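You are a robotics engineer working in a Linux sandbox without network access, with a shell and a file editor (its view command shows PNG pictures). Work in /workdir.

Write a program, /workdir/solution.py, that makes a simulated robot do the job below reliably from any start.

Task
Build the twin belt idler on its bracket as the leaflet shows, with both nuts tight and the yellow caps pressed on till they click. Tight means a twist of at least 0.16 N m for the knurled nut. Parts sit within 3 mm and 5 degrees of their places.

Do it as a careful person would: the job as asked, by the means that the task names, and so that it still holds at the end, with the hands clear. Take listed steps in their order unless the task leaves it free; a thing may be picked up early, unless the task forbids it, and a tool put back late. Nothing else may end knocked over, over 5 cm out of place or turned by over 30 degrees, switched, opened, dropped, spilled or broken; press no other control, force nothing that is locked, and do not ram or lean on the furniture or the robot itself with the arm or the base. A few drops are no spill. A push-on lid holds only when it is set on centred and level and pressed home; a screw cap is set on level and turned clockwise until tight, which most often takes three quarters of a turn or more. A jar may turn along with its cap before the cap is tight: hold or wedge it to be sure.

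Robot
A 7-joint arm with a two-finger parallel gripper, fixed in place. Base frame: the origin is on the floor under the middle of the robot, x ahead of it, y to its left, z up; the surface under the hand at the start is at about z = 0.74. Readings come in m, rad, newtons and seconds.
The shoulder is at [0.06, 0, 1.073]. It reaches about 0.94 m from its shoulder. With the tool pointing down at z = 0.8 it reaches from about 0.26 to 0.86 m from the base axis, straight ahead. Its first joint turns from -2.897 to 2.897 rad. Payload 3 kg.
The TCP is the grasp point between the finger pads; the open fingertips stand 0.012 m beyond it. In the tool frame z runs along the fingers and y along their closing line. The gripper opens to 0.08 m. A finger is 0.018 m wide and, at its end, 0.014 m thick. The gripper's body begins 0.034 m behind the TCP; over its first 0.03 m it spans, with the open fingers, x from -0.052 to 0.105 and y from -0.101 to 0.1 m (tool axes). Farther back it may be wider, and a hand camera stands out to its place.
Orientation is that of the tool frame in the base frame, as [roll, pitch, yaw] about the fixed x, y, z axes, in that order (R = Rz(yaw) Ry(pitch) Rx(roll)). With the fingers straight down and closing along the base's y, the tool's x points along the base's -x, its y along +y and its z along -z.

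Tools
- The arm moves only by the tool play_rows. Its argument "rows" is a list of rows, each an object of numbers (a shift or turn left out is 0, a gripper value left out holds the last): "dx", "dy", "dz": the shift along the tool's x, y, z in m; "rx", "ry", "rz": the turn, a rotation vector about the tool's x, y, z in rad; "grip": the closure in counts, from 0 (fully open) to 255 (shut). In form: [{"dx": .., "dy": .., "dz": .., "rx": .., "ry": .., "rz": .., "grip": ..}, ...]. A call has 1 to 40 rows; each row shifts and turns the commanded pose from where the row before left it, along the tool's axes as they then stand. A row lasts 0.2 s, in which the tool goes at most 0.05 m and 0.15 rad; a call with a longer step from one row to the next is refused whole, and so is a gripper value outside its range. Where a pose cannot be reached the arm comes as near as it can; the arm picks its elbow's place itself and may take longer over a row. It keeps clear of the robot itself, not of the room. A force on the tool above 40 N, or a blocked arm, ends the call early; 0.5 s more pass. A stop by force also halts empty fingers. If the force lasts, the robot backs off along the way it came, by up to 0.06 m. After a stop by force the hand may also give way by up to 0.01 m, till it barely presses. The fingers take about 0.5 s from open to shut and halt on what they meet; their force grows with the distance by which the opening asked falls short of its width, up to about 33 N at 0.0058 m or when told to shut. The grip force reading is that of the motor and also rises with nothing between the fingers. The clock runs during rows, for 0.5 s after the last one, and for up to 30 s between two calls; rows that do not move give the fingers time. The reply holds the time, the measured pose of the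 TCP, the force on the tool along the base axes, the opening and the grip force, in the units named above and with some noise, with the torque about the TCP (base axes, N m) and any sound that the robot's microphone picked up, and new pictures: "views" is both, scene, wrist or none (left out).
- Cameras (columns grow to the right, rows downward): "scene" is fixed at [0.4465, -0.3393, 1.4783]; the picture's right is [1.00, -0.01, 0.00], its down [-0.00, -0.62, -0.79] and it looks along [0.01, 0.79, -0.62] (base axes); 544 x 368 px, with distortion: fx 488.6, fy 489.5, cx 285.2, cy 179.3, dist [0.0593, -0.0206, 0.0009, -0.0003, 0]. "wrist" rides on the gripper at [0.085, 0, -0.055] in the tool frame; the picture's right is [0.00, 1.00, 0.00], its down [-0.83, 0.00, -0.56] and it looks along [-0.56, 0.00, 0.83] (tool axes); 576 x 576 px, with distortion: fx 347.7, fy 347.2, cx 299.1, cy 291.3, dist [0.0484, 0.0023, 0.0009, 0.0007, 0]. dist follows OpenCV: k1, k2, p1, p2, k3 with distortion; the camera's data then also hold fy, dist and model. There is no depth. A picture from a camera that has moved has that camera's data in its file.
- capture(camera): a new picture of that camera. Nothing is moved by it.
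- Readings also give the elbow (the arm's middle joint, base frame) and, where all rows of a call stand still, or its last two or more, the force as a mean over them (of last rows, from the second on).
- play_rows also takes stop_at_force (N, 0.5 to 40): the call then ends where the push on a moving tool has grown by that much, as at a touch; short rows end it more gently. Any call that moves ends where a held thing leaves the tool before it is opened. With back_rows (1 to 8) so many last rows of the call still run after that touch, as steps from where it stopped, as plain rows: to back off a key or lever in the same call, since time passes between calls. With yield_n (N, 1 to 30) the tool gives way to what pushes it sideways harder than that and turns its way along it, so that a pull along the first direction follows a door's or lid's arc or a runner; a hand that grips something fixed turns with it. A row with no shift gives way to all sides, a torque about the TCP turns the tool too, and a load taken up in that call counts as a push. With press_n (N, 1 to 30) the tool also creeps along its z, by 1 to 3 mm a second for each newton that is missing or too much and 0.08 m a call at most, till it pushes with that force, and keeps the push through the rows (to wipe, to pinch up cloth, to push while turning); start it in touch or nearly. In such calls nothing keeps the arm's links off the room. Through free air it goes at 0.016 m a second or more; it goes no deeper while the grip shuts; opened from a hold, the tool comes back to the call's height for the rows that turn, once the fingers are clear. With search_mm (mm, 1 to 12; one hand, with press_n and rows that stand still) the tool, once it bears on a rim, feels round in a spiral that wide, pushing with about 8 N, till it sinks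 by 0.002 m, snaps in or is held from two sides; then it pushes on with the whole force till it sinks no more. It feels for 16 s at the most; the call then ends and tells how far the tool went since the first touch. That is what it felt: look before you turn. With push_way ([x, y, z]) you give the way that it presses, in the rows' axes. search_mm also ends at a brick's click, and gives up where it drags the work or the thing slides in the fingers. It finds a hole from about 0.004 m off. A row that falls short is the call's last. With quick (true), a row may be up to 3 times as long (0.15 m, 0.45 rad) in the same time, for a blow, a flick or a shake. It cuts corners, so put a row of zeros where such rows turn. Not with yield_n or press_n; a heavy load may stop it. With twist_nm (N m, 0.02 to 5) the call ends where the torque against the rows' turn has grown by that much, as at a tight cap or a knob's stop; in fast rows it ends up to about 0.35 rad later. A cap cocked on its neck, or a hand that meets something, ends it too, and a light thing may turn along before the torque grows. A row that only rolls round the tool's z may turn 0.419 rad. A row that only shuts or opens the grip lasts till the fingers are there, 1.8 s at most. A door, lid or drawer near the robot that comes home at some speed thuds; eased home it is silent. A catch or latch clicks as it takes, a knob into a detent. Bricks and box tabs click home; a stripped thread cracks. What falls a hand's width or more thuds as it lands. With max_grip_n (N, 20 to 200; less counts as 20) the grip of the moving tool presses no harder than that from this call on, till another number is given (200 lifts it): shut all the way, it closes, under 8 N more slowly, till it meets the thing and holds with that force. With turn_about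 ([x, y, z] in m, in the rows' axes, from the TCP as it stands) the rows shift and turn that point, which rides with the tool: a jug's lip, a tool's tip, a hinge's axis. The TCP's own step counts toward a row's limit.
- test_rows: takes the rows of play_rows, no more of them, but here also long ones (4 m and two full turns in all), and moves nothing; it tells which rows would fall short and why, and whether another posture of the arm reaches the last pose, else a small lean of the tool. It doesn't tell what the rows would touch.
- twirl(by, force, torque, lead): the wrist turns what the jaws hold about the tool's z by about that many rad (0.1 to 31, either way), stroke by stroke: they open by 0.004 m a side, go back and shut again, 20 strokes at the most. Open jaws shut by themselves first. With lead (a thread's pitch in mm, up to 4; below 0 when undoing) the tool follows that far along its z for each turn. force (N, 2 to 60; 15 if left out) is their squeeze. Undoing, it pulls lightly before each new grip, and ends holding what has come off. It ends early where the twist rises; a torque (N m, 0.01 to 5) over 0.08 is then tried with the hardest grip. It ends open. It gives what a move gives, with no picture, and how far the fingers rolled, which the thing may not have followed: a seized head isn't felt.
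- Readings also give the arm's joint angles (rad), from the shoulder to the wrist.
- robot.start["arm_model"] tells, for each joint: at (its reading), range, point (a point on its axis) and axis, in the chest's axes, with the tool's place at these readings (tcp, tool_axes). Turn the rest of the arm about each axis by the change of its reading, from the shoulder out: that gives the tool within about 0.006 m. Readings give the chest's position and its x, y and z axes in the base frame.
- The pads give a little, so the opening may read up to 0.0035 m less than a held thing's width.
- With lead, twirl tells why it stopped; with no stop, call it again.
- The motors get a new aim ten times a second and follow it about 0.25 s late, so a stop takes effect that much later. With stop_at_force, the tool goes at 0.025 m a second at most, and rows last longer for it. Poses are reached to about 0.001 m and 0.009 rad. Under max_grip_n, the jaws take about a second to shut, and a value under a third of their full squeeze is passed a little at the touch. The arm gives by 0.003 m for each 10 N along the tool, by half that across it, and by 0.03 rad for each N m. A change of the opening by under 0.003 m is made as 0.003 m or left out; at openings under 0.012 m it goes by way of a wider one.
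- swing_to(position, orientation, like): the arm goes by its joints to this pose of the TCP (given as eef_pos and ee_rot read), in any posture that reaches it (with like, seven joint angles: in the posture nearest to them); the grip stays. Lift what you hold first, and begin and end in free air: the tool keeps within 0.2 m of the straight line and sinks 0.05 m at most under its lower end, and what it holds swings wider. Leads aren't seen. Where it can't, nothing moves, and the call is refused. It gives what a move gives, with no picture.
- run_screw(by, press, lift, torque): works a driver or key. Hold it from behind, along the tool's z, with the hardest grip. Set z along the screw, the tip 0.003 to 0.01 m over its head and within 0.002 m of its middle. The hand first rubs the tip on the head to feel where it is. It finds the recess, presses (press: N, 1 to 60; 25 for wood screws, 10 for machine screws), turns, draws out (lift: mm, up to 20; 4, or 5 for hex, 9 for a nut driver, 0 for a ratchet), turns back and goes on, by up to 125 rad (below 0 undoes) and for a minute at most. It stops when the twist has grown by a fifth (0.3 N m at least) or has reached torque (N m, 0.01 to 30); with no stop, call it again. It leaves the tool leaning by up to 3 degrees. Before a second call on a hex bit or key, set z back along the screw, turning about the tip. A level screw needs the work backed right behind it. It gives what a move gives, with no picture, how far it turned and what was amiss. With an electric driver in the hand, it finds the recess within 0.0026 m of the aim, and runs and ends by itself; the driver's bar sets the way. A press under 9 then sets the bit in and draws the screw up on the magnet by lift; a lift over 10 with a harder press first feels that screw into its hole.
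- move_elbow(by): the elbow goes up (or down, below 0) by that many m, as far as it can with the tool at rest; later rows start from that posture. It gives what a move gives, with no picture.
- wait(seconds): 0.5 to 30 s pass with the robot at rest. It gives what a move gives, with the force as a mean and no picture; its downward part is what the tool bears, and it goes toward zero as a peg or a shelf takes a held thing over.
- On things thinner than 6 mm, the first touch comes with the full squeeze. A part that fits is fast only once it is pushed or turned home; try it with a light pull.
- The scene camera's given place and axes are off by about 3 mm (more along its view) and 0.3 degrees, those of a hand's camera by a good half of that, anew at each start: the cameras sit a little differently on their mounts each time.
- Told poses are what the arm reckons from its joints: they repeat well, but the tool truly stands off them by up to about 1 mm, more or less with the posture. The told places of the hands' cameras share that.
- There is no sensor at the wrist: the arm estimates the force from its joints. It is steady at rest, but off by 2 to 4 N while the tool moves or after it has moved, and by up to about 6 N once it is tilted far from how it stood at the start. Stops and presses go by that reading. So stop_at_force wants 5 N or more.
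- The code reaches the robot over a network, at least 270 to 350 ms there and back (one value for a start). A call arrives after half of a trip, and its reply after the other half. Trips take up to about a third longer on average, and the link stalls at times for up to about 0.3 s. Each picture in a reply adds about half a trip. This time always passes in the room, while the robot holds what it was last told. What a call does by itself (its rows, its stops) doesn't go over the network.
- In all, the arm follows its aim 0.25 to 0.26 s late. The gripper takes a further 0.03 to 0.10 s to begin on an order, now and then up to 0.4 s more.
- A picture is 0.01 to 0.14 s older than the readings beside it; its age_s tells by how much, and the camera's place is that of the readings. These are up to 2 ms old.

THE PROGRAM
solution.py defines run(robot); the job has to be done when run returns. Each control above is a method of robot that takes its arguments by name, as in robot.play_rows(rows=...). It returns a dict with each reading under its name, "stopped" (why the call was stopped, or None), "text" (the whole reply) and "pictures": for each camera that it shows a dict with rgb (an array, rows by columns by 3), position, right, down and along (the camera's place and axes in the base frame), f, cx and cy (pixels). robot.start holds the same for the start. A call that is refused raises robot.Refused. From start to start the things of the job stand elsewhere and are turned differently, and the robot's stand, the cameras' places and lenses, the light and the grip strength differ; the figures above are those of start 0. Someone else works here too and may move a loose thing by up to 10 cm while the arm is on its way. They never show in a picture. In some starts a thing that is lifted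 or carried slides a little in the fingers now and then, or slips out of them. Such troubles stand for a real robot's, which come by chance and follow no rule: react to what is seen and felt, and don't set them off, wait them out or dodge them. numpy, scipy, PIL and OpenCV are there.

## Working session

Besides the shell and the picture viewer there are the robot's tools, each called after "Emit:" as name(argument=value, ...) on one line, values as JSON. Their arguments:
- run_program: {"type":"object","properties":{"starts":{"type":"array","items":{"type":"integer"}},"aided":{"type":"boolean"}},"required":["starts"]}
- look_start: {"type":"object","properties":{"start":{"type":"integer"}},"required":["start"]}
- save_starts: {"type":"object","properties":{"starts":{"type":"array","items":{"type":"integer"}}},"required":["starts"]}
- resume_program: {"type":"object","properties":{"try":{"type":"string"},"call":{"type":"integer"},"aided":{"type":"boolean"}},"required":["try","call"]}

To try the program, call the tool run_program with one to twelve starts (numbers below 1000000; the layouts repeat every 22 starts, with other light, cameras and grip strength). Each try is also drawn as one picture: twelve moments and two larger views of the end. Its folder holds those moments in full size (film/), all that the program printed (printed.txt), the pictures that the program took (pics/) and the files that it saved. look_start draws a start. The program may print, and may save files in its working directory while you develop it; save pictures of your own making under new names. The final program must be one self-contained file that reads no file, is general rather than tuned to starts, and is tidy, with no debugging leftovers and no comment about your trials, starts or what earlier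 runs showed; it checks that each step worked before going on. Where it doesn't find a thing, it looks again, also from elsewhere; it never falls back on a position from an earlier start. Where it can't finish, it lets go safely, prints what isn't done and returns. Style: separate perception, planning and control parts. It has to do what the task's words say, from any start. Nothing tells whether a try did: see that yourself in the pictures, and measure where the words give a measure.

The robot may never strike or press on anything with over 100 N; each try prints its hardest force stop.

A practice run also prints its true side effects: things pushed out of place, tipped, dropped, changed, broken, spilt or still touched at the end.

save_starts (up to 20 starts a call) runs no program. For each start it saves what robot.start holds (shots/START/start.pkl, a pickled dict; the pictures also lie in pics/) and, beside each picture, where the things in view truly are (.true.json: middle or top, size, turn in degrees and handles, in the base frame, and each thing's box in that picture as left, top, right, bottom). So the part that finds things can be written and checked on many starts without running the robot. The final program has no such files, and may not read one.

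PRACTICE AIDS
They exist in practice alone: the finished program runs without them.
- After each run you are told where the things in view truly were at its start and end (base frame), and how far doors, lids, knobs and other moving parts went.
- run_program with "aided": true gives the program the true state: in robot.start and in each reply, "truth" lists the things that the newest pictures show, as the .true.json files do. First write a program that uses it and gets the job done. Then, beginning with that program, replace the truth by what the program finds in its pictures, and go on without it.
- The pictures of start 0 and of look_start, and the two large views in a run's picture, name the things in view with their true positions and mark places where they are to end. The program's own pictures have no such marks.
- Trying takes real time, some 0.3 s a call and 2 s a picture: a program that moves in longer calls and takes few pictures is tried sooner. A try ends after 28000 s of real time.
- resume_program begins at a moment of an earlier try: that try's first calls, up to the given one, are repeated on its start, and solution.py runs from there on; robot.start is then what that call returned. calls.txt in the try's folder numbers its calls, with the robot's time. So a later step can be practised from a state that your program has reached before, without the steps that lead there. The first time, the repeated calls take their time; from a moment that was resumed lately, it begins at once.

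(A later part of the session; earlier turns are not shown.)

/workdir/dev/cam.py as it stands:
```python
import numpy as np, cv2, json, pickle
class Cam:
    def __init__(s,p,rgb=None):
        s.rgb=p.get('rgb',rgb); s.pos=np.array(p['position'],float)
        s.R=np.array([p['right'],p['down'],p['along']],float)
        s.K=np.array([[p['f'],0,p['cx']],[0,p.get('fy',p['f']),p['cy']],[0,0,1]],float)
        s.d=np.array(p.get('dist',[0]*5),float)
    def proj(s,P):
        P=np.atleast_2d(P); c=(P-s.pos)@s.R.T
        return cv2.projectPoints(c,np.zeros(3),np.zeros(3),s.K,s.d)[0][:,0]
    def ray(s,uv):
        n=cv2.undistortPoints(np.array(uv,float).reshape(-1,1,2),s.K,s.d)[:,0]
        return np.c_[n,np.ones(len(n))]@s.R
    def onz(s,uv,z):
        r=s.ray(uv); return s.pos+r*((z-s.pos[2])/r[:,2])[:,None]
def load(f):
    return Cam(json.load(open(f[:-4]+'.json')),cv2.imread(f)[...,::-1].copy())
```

View /workdir/pics/m_scene.png

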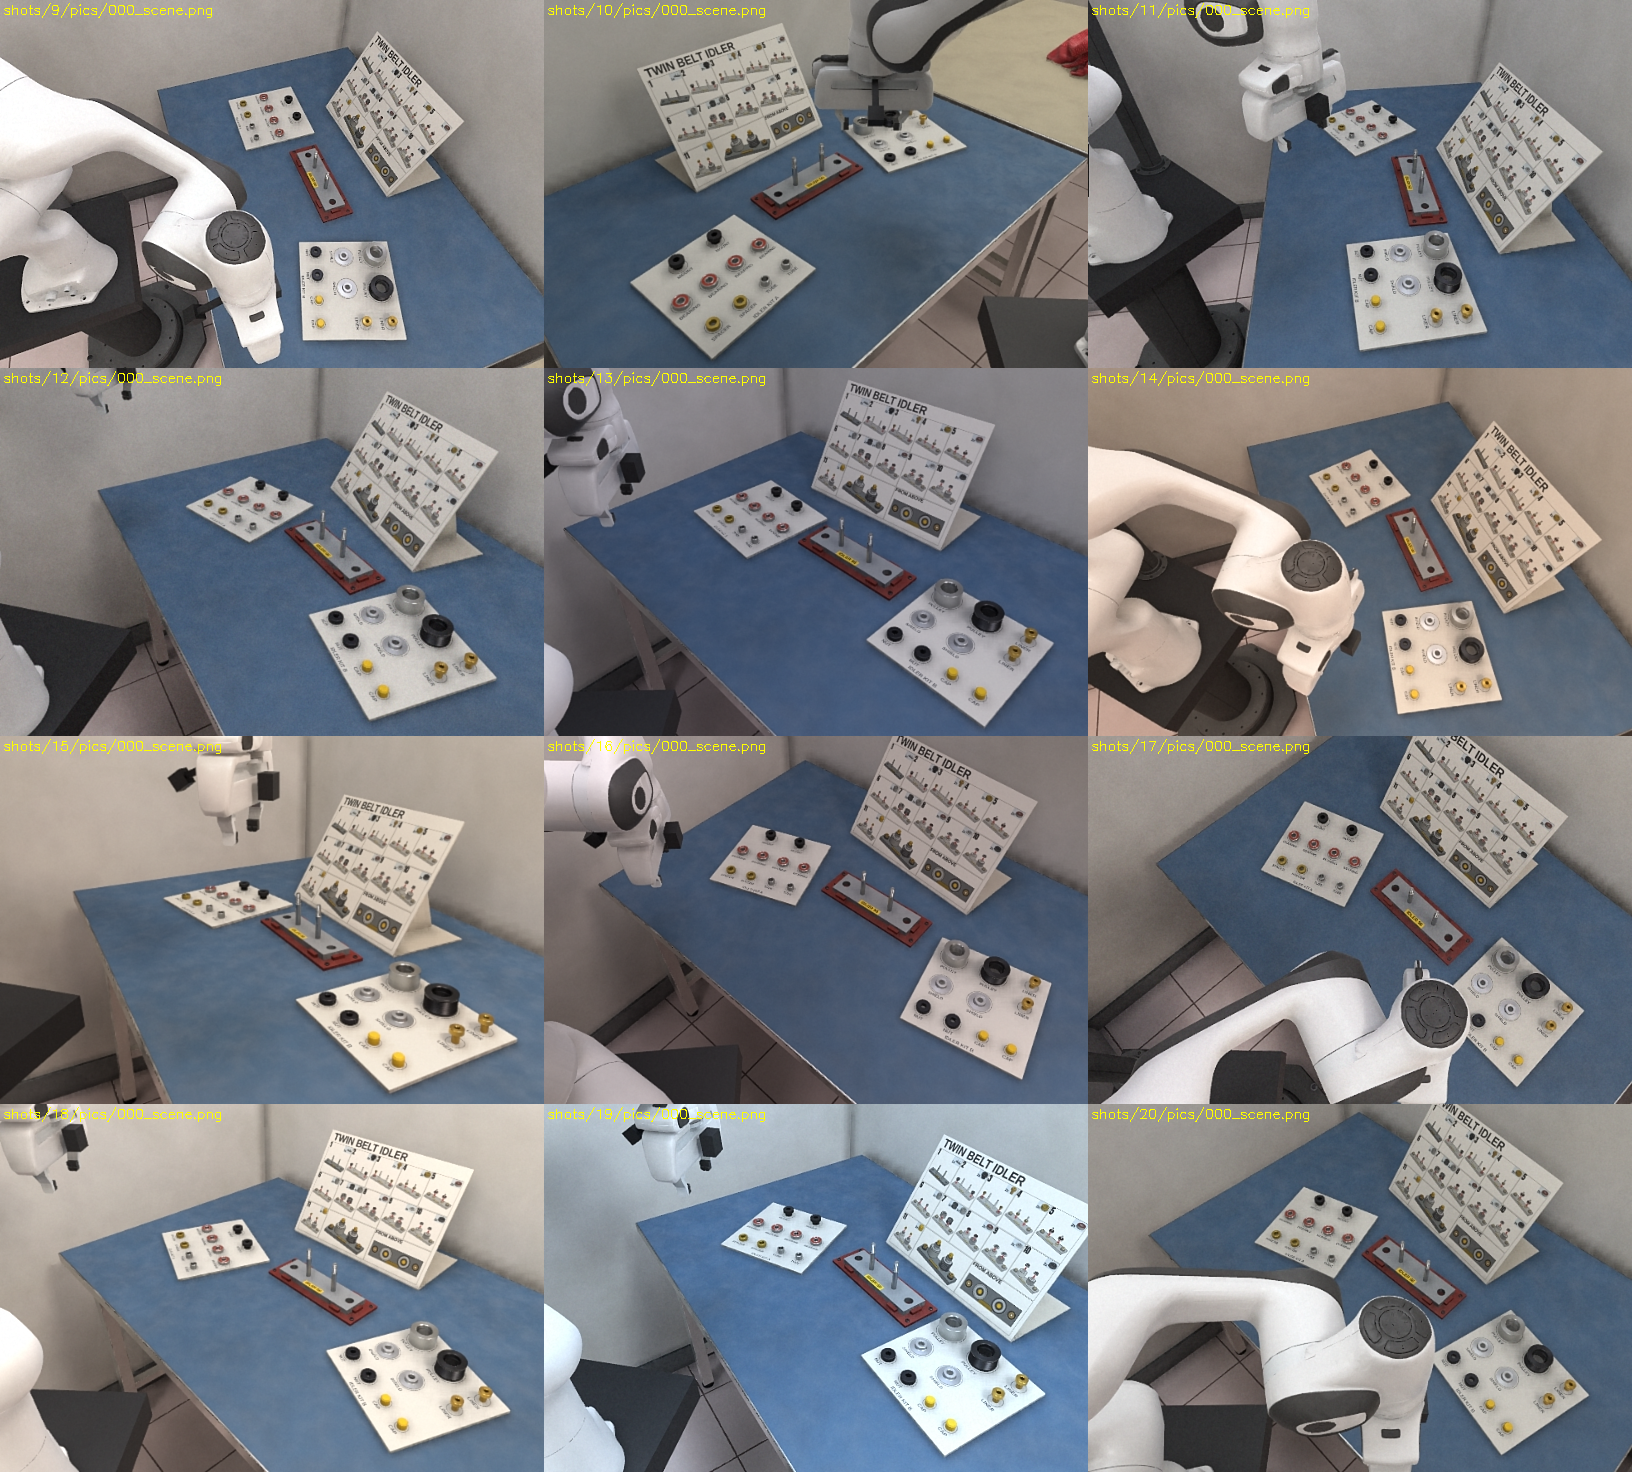

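```bash
cd /workdir; python3 -c "
import sys; sys.path.insert(0,'dev')
from cam import *
c=load('shots/8/pics/000_scene.png')
for uv,y in (([1465-1088,773-736],0.17),([1622-1088,843-736],-0.25)):
    r=c.ray([uv])[0]; print(c.pos+r*(y-c.pos[1])/r[1])
"
cat > solution.py <<'E'
import numpy as np, json
from scipy.spatial.transform import Rotation as Rot
DOWN=np.diag([-1.,1,-1])
class Arm:
    def __init__(s,robot):
        s.r=robot; s.last=robot.start; s.sync()
    def sync(s):
        s.p=np.array(s.last['eef_pos'],float); s.R=Rot.from_euler('xyz',s.last['ee_rot']).as_matrix()
    def go(s,p,R,views='none',**kw):
        p=np.array(p,float)
        rv=Rot.from_matrix(s.R.T@R).as_rotvec()
        n=max(1,int(np.ceil(np.linalg.norm(p-s.p)/0.04)),int(np.ceil(np.linalg.norm(rv)/0.12)))
        rows=[];Rc=s.R.copy()
        for i in range(n):
            d=Rc.T@((p-s.p)/n); w=rv/n
            rows.append(dict(dx=d[0],dy=d[1],dz=d[2],rx=w[0],ry=w[1],rz=w[2]))
            Rc=Rc@Rot.from_rotvec(w).as_matrix()
        rows+=[dict(dx=0.)]*2
        s.last=s.r.play_rows(rows=rows,views=views,**kw)
        print('goal',p,'\n',s.last['text'])
        s.sync()
        return s.last
def run(robot):
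    a=Arm(robot)
    print(json.dumps(robot.start.get('truth')))
    R=Rot.from_euler('y',-0.6).as_matrix()@DOWN
    off=R@np.array([0.085,0,-0.055]); al=R@np.array([-0.56,0,0.83])
    def look(t,d): 
        r=a.go(np.array(t)-al*d-off,R,'wrist')
    look([0.97,-0.04,0.93],0.36)
    for z,x in((0.99,1.0),(0.87,0.95)):
        for y in ((0.10,-0.04,-0.17) if z>0.9 else (-0.17,-0.04,0.10)):
            look([x,y,z],0.19)
    a.go([0.66,0.04,0.98],DOWN)
    for p in ([0.74,0.04,0.9],[0.70,0.38,0.88],[0.70,0.04,0.95],[0.75,-0.25,0.88]):
        r=a.go(p,DOWN,'both')
        print(json.dumps(r.get('truth')))
    print(r.keys())
E
```

```text
[1.02747858 0.17       1.02276986]
[ 1.00296709 -0.25        1.04322421]
```

Emit:
run_program(starts=[8], aided=true)

```text
start 8: the program ran to its end; ended at 32 s after 12 calls; force stops 0; side effects: none; picture: runs/004_start8/film.png
truly, at the start (base frame, m): spacer ring middle [0.631, 0.476, 0.753], turned -100.0 degrees; ball bearing middle [0.711, 0.469, 0.753], turned -100.0 degrees; ball bearing middle [0.689, 0.347, 0.753], turned -100.0 degrees; distance tube middle [0.609, 0.358, 0.755], turned -100.0 degrees; plain pulley middle [0.809, -0.166, 0.764], turned -83.0 degrees; dust shield middle [0.727, -0.176, 0.753], turned -83.0 degrees; rubber mount middle [0.781, 0.408, 0.758], turned -100.0 degrees; mount liner middle [0.841, -0.334, 0.761], turned -83.0 degrees; spacer ring middle [0.62, 0.417, 0.753], turned -100.0 degrees; ball bearing middle [0.7, 0.408, 0.753], turned -100.0 degrees; ball bearing middle [0.678, 0.286, 0.753], turned -100.0 degrees; distance tube middle [0.599, 0.304, 0.755], turned -100.0 degrees; ribbed pulley middle [0.819, -0.256, 0.764], turned -83.0 degrees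; dust shield middle [0.737, -0.26, 0.753], turned -83.0 degrees; rubber mount middle [0.765, 0.319, 0.758], turned -100.0 degrees; mount liner middle [0.781, -0.341, 0.761], turned -83.0 degrees
truly, at the end (base frame, m): ball bearing middle [0.711, 0.469, 0.753], turned -100.0 degrees; ball bearing middle [0.689, 0.347, 0.753], turned -100.0 degrees; distance tube middle [0.609, 0.358, 0.755], turned -100.0 degrees; plain pulley middle [0.809, -0.166, 0.764], turned -83.0 degrees; dust shield middle [0.727, -0.176, 0.753], turned -83.0 degrees; mount liner middle [0.841, -0.334, 0.761], turned -83.0 degrees; spacer ring middle [0.62, 0.417, 0.753], turned -100.0 degrees; ball bearing middle [0.7, 0.408, 0.753], turned -100.0 degrees; ball bearing middle [0.678, 0.286, 0.753], turned -100.0 degrees; distance tube middle [0.599, 0.304, 0.755], turned -100.0 degrees; ribbed pulley middle [0.819, -0.256, 0.764], turned -83.0 degrees; dust shield middle [0.737, -0.26, 0.753], turned -83.0 degrees; rubber mount middle [0.765, 0.319, 0.758], turned -100.0 degrees; mount liner middle [0.781, -0.341, 0.761], turned -83.0 degrees; knurled nut middle [0.652, -0.173, 0.754], turned -83.0 degrees; thread cap middle [0.667, -0.299, 0.755], turned -83.0 degrees
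032, 0.032, 0.01], "yaw": -100.0, "tilt": 0, "foot_top_z": [0.748, 0.758]}, {"name": "ball bearing", "centre": [0.689, 0.347, 0.753], "size": [0.032, 0.032, 0.01], "yaw": -100.0, "tilt": 0, "foot_top_z": [0.748, 0.758]}, {"name": "distance tube", "centre": [0.609, 0.358, 0.755], "size": [0.018, 0.018, 0.014], "yaw": -100.0, "tilt": 0, "foot_top_z": [0.748, 0.762]}, {"name": "plain pulley", "centre": [0.809, -0.166, 0.764], "size": [0.056, 0.056, 0.032], "yaw": -83.0, "tilt": 0, "foot_top_z": [0.748, 0.78]}, {"name": "dust shield", "centre": [0.727, -0.176, 0.753], "size": [0.046, 0.046, 0.01], "yaw": -83.0, "tilt": 0, "foot_top_z": [0.748, 0.758]}, {"name": "mount liner", "centre": [0.841, -0.334, 0.761], "size": [0.022, 0.022, 0.026], "yaw": -83.0, "tilt": 0, "foot_top_z": [0.748, 0.774]}, {"name": "spacer ring", "centre": [0.62, 0.417, 0.753], "size": [0.024, 0.024, 0.01], "yaw": -100.0, "tilt": 0, "foot_top_z": [0.748, 0.758]}, {"name": "ball bearing", "centre": [0.7, 0.408, 0.753], "size": [0.032, 0.032, 0.01], "yaw": -100.0, "tilt": 0, "foot_top_z": [0.748, 0.758]}, {"name": "ball bearing", "centre": [0.678, 0.286, 0.753], "size": [0.032, 0.032, 0.01], "yaw": -100.0, "tilt": 0, "foot_top_z": [0.748, 0.758]}, {"name": "distance tube", "centre": [0.599, 0.304, 0.755], "size": [0.018, 0.018, 0.014], "yaw": -100.0, "tilt": 0, "foot_top_z": [0.748, 0.762]}, {"name": "ribbed pulley", "centre": [0.819, -0.256, 0.764], "size": [0.056, 0.056, 0.032], "yaw": -83.0, "tilt": 0, "foot_top_z": [0.748, 0.78]}, {"name": "dust shield", "centre": [0.737, -0.26, 0.753], "size": [0.046, 0.046, 0.01], "yaw": -83.0, "tilt": 0, "foot_top_z": [0.748, 0.758]}, {"name": "rubber mount", "centre": [0.765, 0.319, 0.758], "size": [0.03, 0.03, 0.021], "yaw": -100.0, "tilt": 0, "foot_top_z": [0.748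, 0.769]}, {"name": "mount liner", "centre": [0.781, -0.341, 0.761], "size": [0.022, 0.022, 0.026], "yaw": -83.0, "tilt": 0, "foot_top_z": [0.748, 0.774]}, {"name": "knurled nut", "centre": [0.652, -0.173, 0.754], "size": [0.03, 0.03, 0.012], "yaw": -83.0, "tilt": 0, "foot_top_z": [0.748, 0.76]}, {"name": "thread cap", "centre": [0.667, -0.299, 0.755], "size": [0.018, 0.018, 0.015], "yaw": -83.0, "tilt": 0, "foot_top_z": [0.748, 0.763]}]
dict_keys(['stopped', 'text', 'clock', 'eef_pos', 'ee_rot', 'contact_force', 'mean force', 'torque', 'gripper_width', 'grip_force', 'joint angles', 'elbow', "joints allow a turn about the tool's z of", 'chest position', 'chest axes', 'truth', 'pictures'])
```

```bash
cd /workdir; ls runs/004_start8 runs/004_start8/pics; cat runs/004_start8/calls.txt | cut -c1-200; grep -v '^\[{' runs/004_start8/printed.txt | head -60 | cut -c1-300
```

```text
runs/004_start8:
calls.txt
film
film.png
pics
printed.txt
solution.py

runs/004_start8/pics:
000_scene.json
000_scene.png
000_wrist.json
000_wrist.png
001_wrist.json
001_wrist.png
002_wrist.json
002_wrist.png
004_wrist.json
004_wrist.png
005_wrist.json
005_wrist.png
006_wrist.json
006_wrist.png
008_wrist.json
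008_wrist.png
009_wrist.json
009_wrist.png
012_scene.json
012_scene.png
012_wrist.json
012_wrist.png
013_scene.json
013_scene.png
013_wrist.json
013_wrist.png
014_scene.json
014_scene.png
014_wrist.json
014_wrist.png
015_scene.json
015_scene.png
015_wrist.json
015_wrist.png
1 3.1 s play_rows
2 5.8 s play_rows
3 8.0 s play_rows
4 10.3 s play_rows
5 12.5 s play_rows
6 14.8 s play_rows
7 17.0 s play_rows
8 19.7 s play_rows
9 21.6 s play_rows
10 25.0 s play_rows
11 28.4 s play_rows
12 31.7 s play_rows
goal [ 0.73610603 -0.04        1.06537951] 
 clock: 3.1
eef_pos: [0.7365, -0.0405, 1.0657]
ee_rot: [-3.14, 0.6, -3.142]
contact_force: [-2.8, -0.2, -0.2]
mean force: [-1.95, -0.24, -0.25]
torque: [0.4, -0.21, 0.17]
gripper_width: 0.08
grip_force: 0.0
joint angles: [0.106, 0.19, -0.162, 2.072, 0.187, 0.286, -0.206]
elbow: [0.2001, 0.0021, 1.368]
joints allow a turn about the tool's z of: [2.793, -4.189]
chest position: [0.0002, -0.0001, 1.0731]
chest axes: [[1.0, 0.0, 0.0], [0.0, 1.0, 0.0], [0.0, 0.0, 1.0]]
goal [0.92434904 0.1        1.06267862] 
 clock: 5.8
eef_pos: [0.9241, 0.1007, 1.063]
ee_rot: [-3.14, 0.6, -3.142]
contact_force: [-2.0, -1.0, 0.8]
mean force: [-1.59, -0.31, 0.09]
torque: [0.3, 0.03, 0.11]
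gripper_width: 0.08
grip_force: 0.1
joint angles: [0.234, 0.846, -0.183, 1.04, 0.077, 0.667, 0.108]
elbow: [0.3461, 0.053, 1.2222]
joints allow a turn about the tool's z of: [2.094, -4.014]
chest position: [0.0002, -0.0001, 1.0731]
chest axes: [[1.0, 0.0, 0.0], [0.0, 1.0, 0.0], [0.0, 0.0, 1.0]]
goal [ 0.92434904 -0.04        1.06267862] 
 clock: 8.0
eef_pos: [0.9246, -0.0406, 1.0617]
ee_rot: [3.142, 0.6, -3.138]
contact_force: [-2.9, 1.9, 0.5]
mean force: [-2.36, 0.51, 0.26]
torque: [0.18, -0.17, -0.05]
gripper_width: 0.08
grip_force: 0.1
joint angles: [0.014, 0.817, -0.103, 1.087, 0.159, 0.646, -0.134]
elbow: [0.3469, -0.0039, 1.2301]
joints allow a turn about the tool's z of: [2.443, -3.84]
chest position: [0.0002, -0.0001, 1.0731]
chest axes: [[1.0, -0.0001, 0.0], [0.0001, 1.0, 0.0], [0.0, 0.0, 1.0]]
goal [ 0.92434904 -0.17        1.06267862] 
 clock: 10.3
eef_pos: [0.9244, -0.1701, 1.0624]
ee_rot: [3.14, 0.6, 3.138]
contact_force: [-1.8, 1.9, -0.3]
mean force: [-0.99, 0.95, -0.28]
torque: [0.11, -0.06, -0.09]
gripper_width: 0.08
grip_force: 0.0
joint angles: [-0.187, 0.916, -0.044, 0.904, 0.22, 0.744, -0.318]
elbow: [0.3551, -0.059, 1.2]
joints allow a turn about the tool's z of: [2.618, -3.491]
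chest position: [0.0002, -0.0001, 1.0731]
chest axes: [[1.0, -0.0001, 0.0], [0.0001, 1.0, 0.0], [0.0, 0.0, 1.0]]
goal [ 0.87434904 -0.17        0.94267862] 
 clock: 12.5
eef_pos: [0.8737, -0.1692, 0.9437]
ee_rot: [3.14, 0.6, 3.138]
```

```bash
cd /workdir; python3 -c "
import cv2,numpy as np
for n,fs in (('a',['002','004','005']),('b',['009','008','006'])):
    ims=[cv2.resize(cv2.imread('runs/004_start8/pics/%s_wrist.png'%f)[::-1,::-1],None,fx=1.1,fy=1.1,interpolation=cv2.INTER_CUBIC) for f in fs]
    cv2.imwrite('pics/leaf_%s.png'%n,np.hstack(ims))
cv2.imwrite('pics/leaf_all.png',cv2.resize(cv2.imread('runs/004_start8/pics/001_wrist.png')[::-1,::-1],None,fx=2.4,fy=2.4,interpolation=cv2.INTER_CUBIC))
"
```

```text
(no output)
```

View /workdir/pics/leaf_all.png

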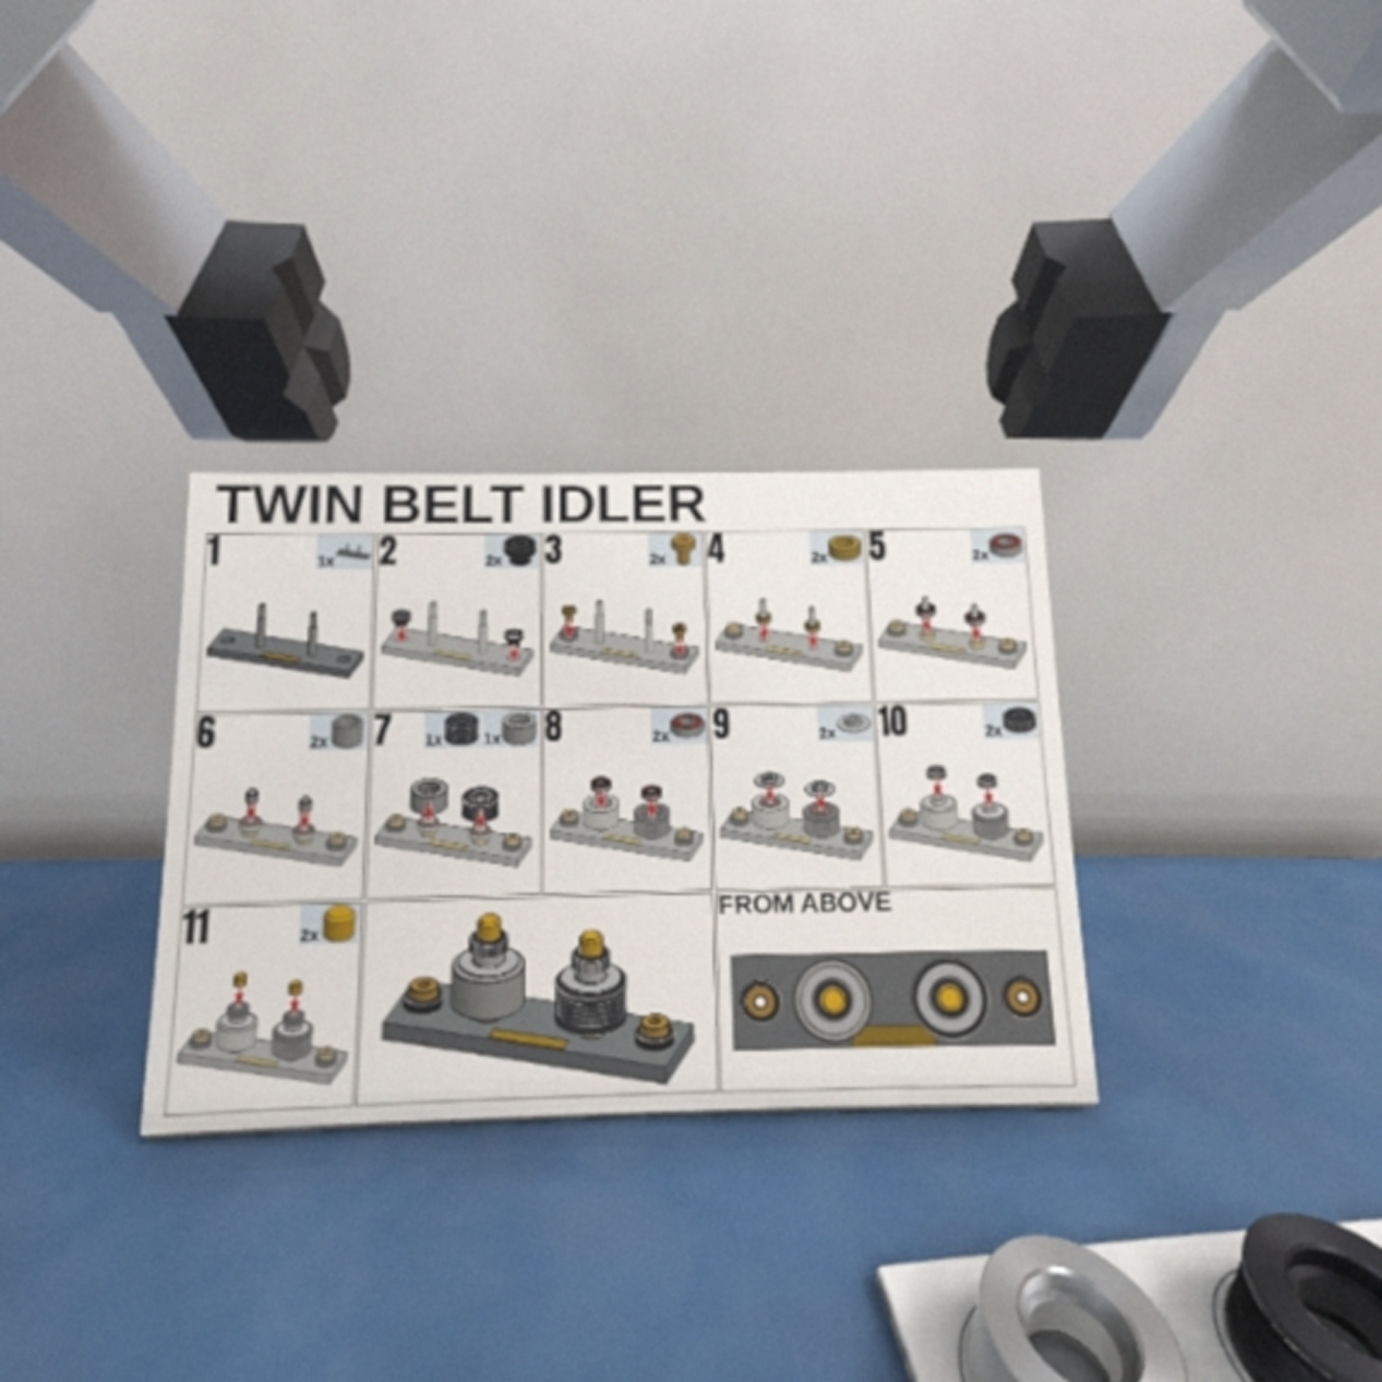

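View /workdir/pics/leaf_a.png

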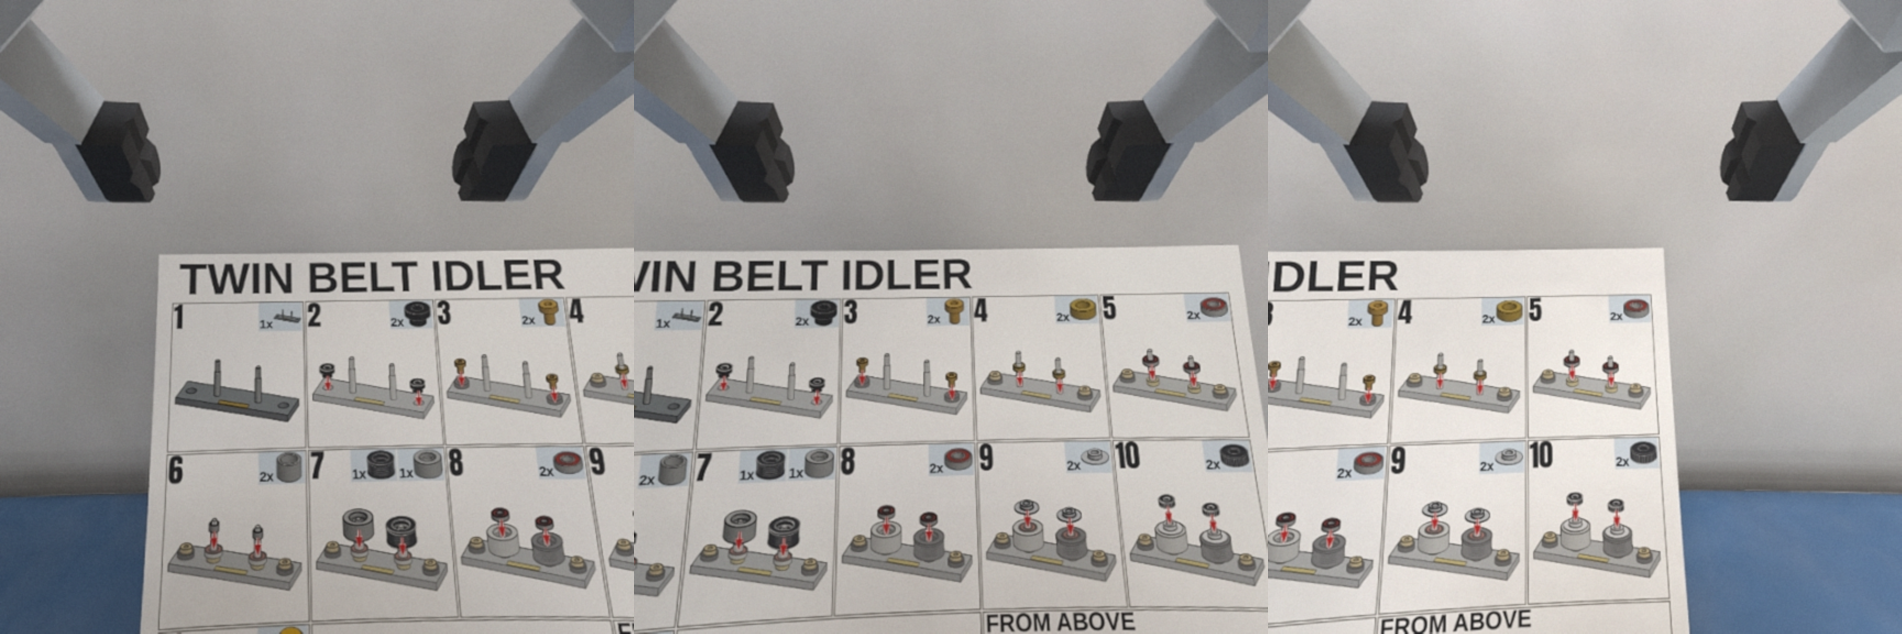

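View /workdir/pics/leaf_b.png

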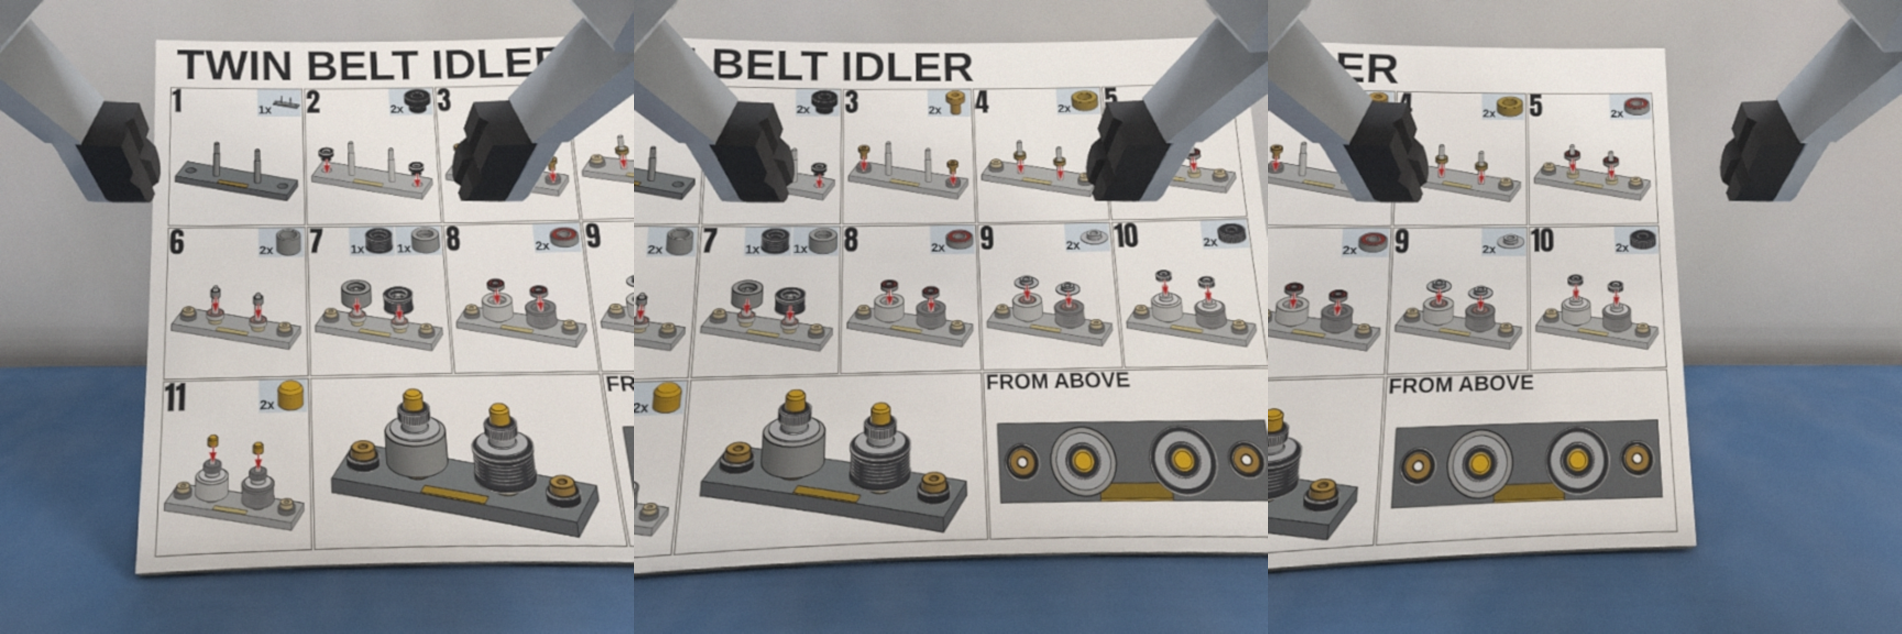

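```bash
cd /workdir; python3 -c "
import cv2,numpy as np
for f in ['012','013','015']:
    cv2.imwrite('pics/c_%s.png'%f,cv2.resize(cv2.imread('runs/004_start8/pics/%s_wrist.png'%f)[:470][::-1,::-1],None,fx=2.2,fy=2.2,interpolation=cv2.INTER_CUBIC))
"; python3 - <<'E'
import json,glob
names={}
for f in glob.glob('/workdir/shots/*/pics/*.true.json'):
    for t in json.load(open(f))['things']:
        names.setdefault(t['name'],set()).add((tuple(t['size']),tuple(t['foot_top_z']),tuple(k for k in t if k!='box')))
for k,v in names.items(): print(k,v)
for l in open('/workdir/runs/004_start8/printed.txt'):
    if l.startswith('[{'): print([t['name'] for t in json.loads(l)])
E
```

```text
ball bearing {((0.032, 0.032, 0.01), (0.748, 0.758), ('name', 'centre', 'size', 'yaw', 'tilt', 'foot_top_z'))}
distance tube {((0.018, 0.018, 0.014), (0.748, 0.762), ('name', 'centre', 'size', 'yaw', 'tilt', 'foot_top_z'))}
plain pulley {((0.056, 0.056, 0.032), (0.748, 0.78), ('name', 'centre', 'size', 'yaw', 'tilt', 'foot_top_z'))}
dust shield {((0.046, 0.046, 0.01), (0.748, 0.758), ('name', 'centre', 'size', 'yaw', 'tilt', 'foot_top_z'))}
rubber mount {((0.03, 0.03, 0.021), (0.748, 0.769), ('name', 'centre', 'size', 'yaw', 'tilt', 'foot_top_z'))}
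mount liner {((0.022, 0.022, 0.026), (0.748, 0.774), ('name', 'centre', 'size', 'yaw', 'tilt', 'foot_top_z'))}
ribbed pulley {((0.056, 0.056, 0.032), (0.748, 0.78), ('name', 'centre', 'size', 'yaw', 'tilt', 'foot_top_z'))}
knurled nut {((0.03, 0.03, 0.012), (0.748, 0.76), ('name', 'centre', 'size', 'yaw', 'tilt', 'foot_top_z'))}
thread cap {((0.018, 0.018, 0.015), (0.748, 0.763), ('name', 'centre', 'size', 'yaw', 'tilt', 'foot_top_z'))}
spacer ring {((0.024, 0.024, 0.01), (0.748, 0.758), ('name', 'centre', 'size', 'yaw', 'tilt', 'foot_top_z'))}
['spacer ring', 'ball bearing', 'ball bearing', 'distance tube', 'plain pulley', 'dust shield', 'rubber mount', 'mount liner', 'spacer ring', 'ball bearing', 'ball bearing', 'distance tube', 'ribbed pulley', 'dust shield', 'rubber mount', 'mount liner']
['spacer ring', 'ball bearing', 'ball bearing', 'distance tube', 'plain pulley', 'dust shield', 'rubber mount', 'mount liner', 'spacer ring', 'ball bearing', 'ball bearing', 'distance tube', 'ribbed pulley', 'dust shield', 'rubber mount', 'mount liner']
['spacer ring', 'ball bearing', 'ball bearing', 'distance tube', 'plain pulley', 'dust shield', 'rubber mount', 'mount liner', 'spacer ring', 'ball bearing', 'ball bearing', 'distance tube', 'ribbed pulley', 'dust shield', 'rubber mount', 'mount liner']
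['spacer ring', 'ball bearing', 'ball bearing', 'distance tube', 'plain pulley', 'dust shield', 'rubber mount', 'mount liner', 'spacer ring', 'ball bearing', 'ball bearing', 'distance tube', 'ribbed pulley', 'dust shield', 'rubber mount', 'mount liner']
['ball bearing', 'ball bearing', 'distance tube', 'plain pulley', 'dust shield', 'mount liner', 'spacer ring', 'ball bearing', 'ball bearing', 'distance tube', 'ribbed pulley', 'dust shield', 'rubber mount', 'mount liner', 'knurled nut', 'thread cap']
```

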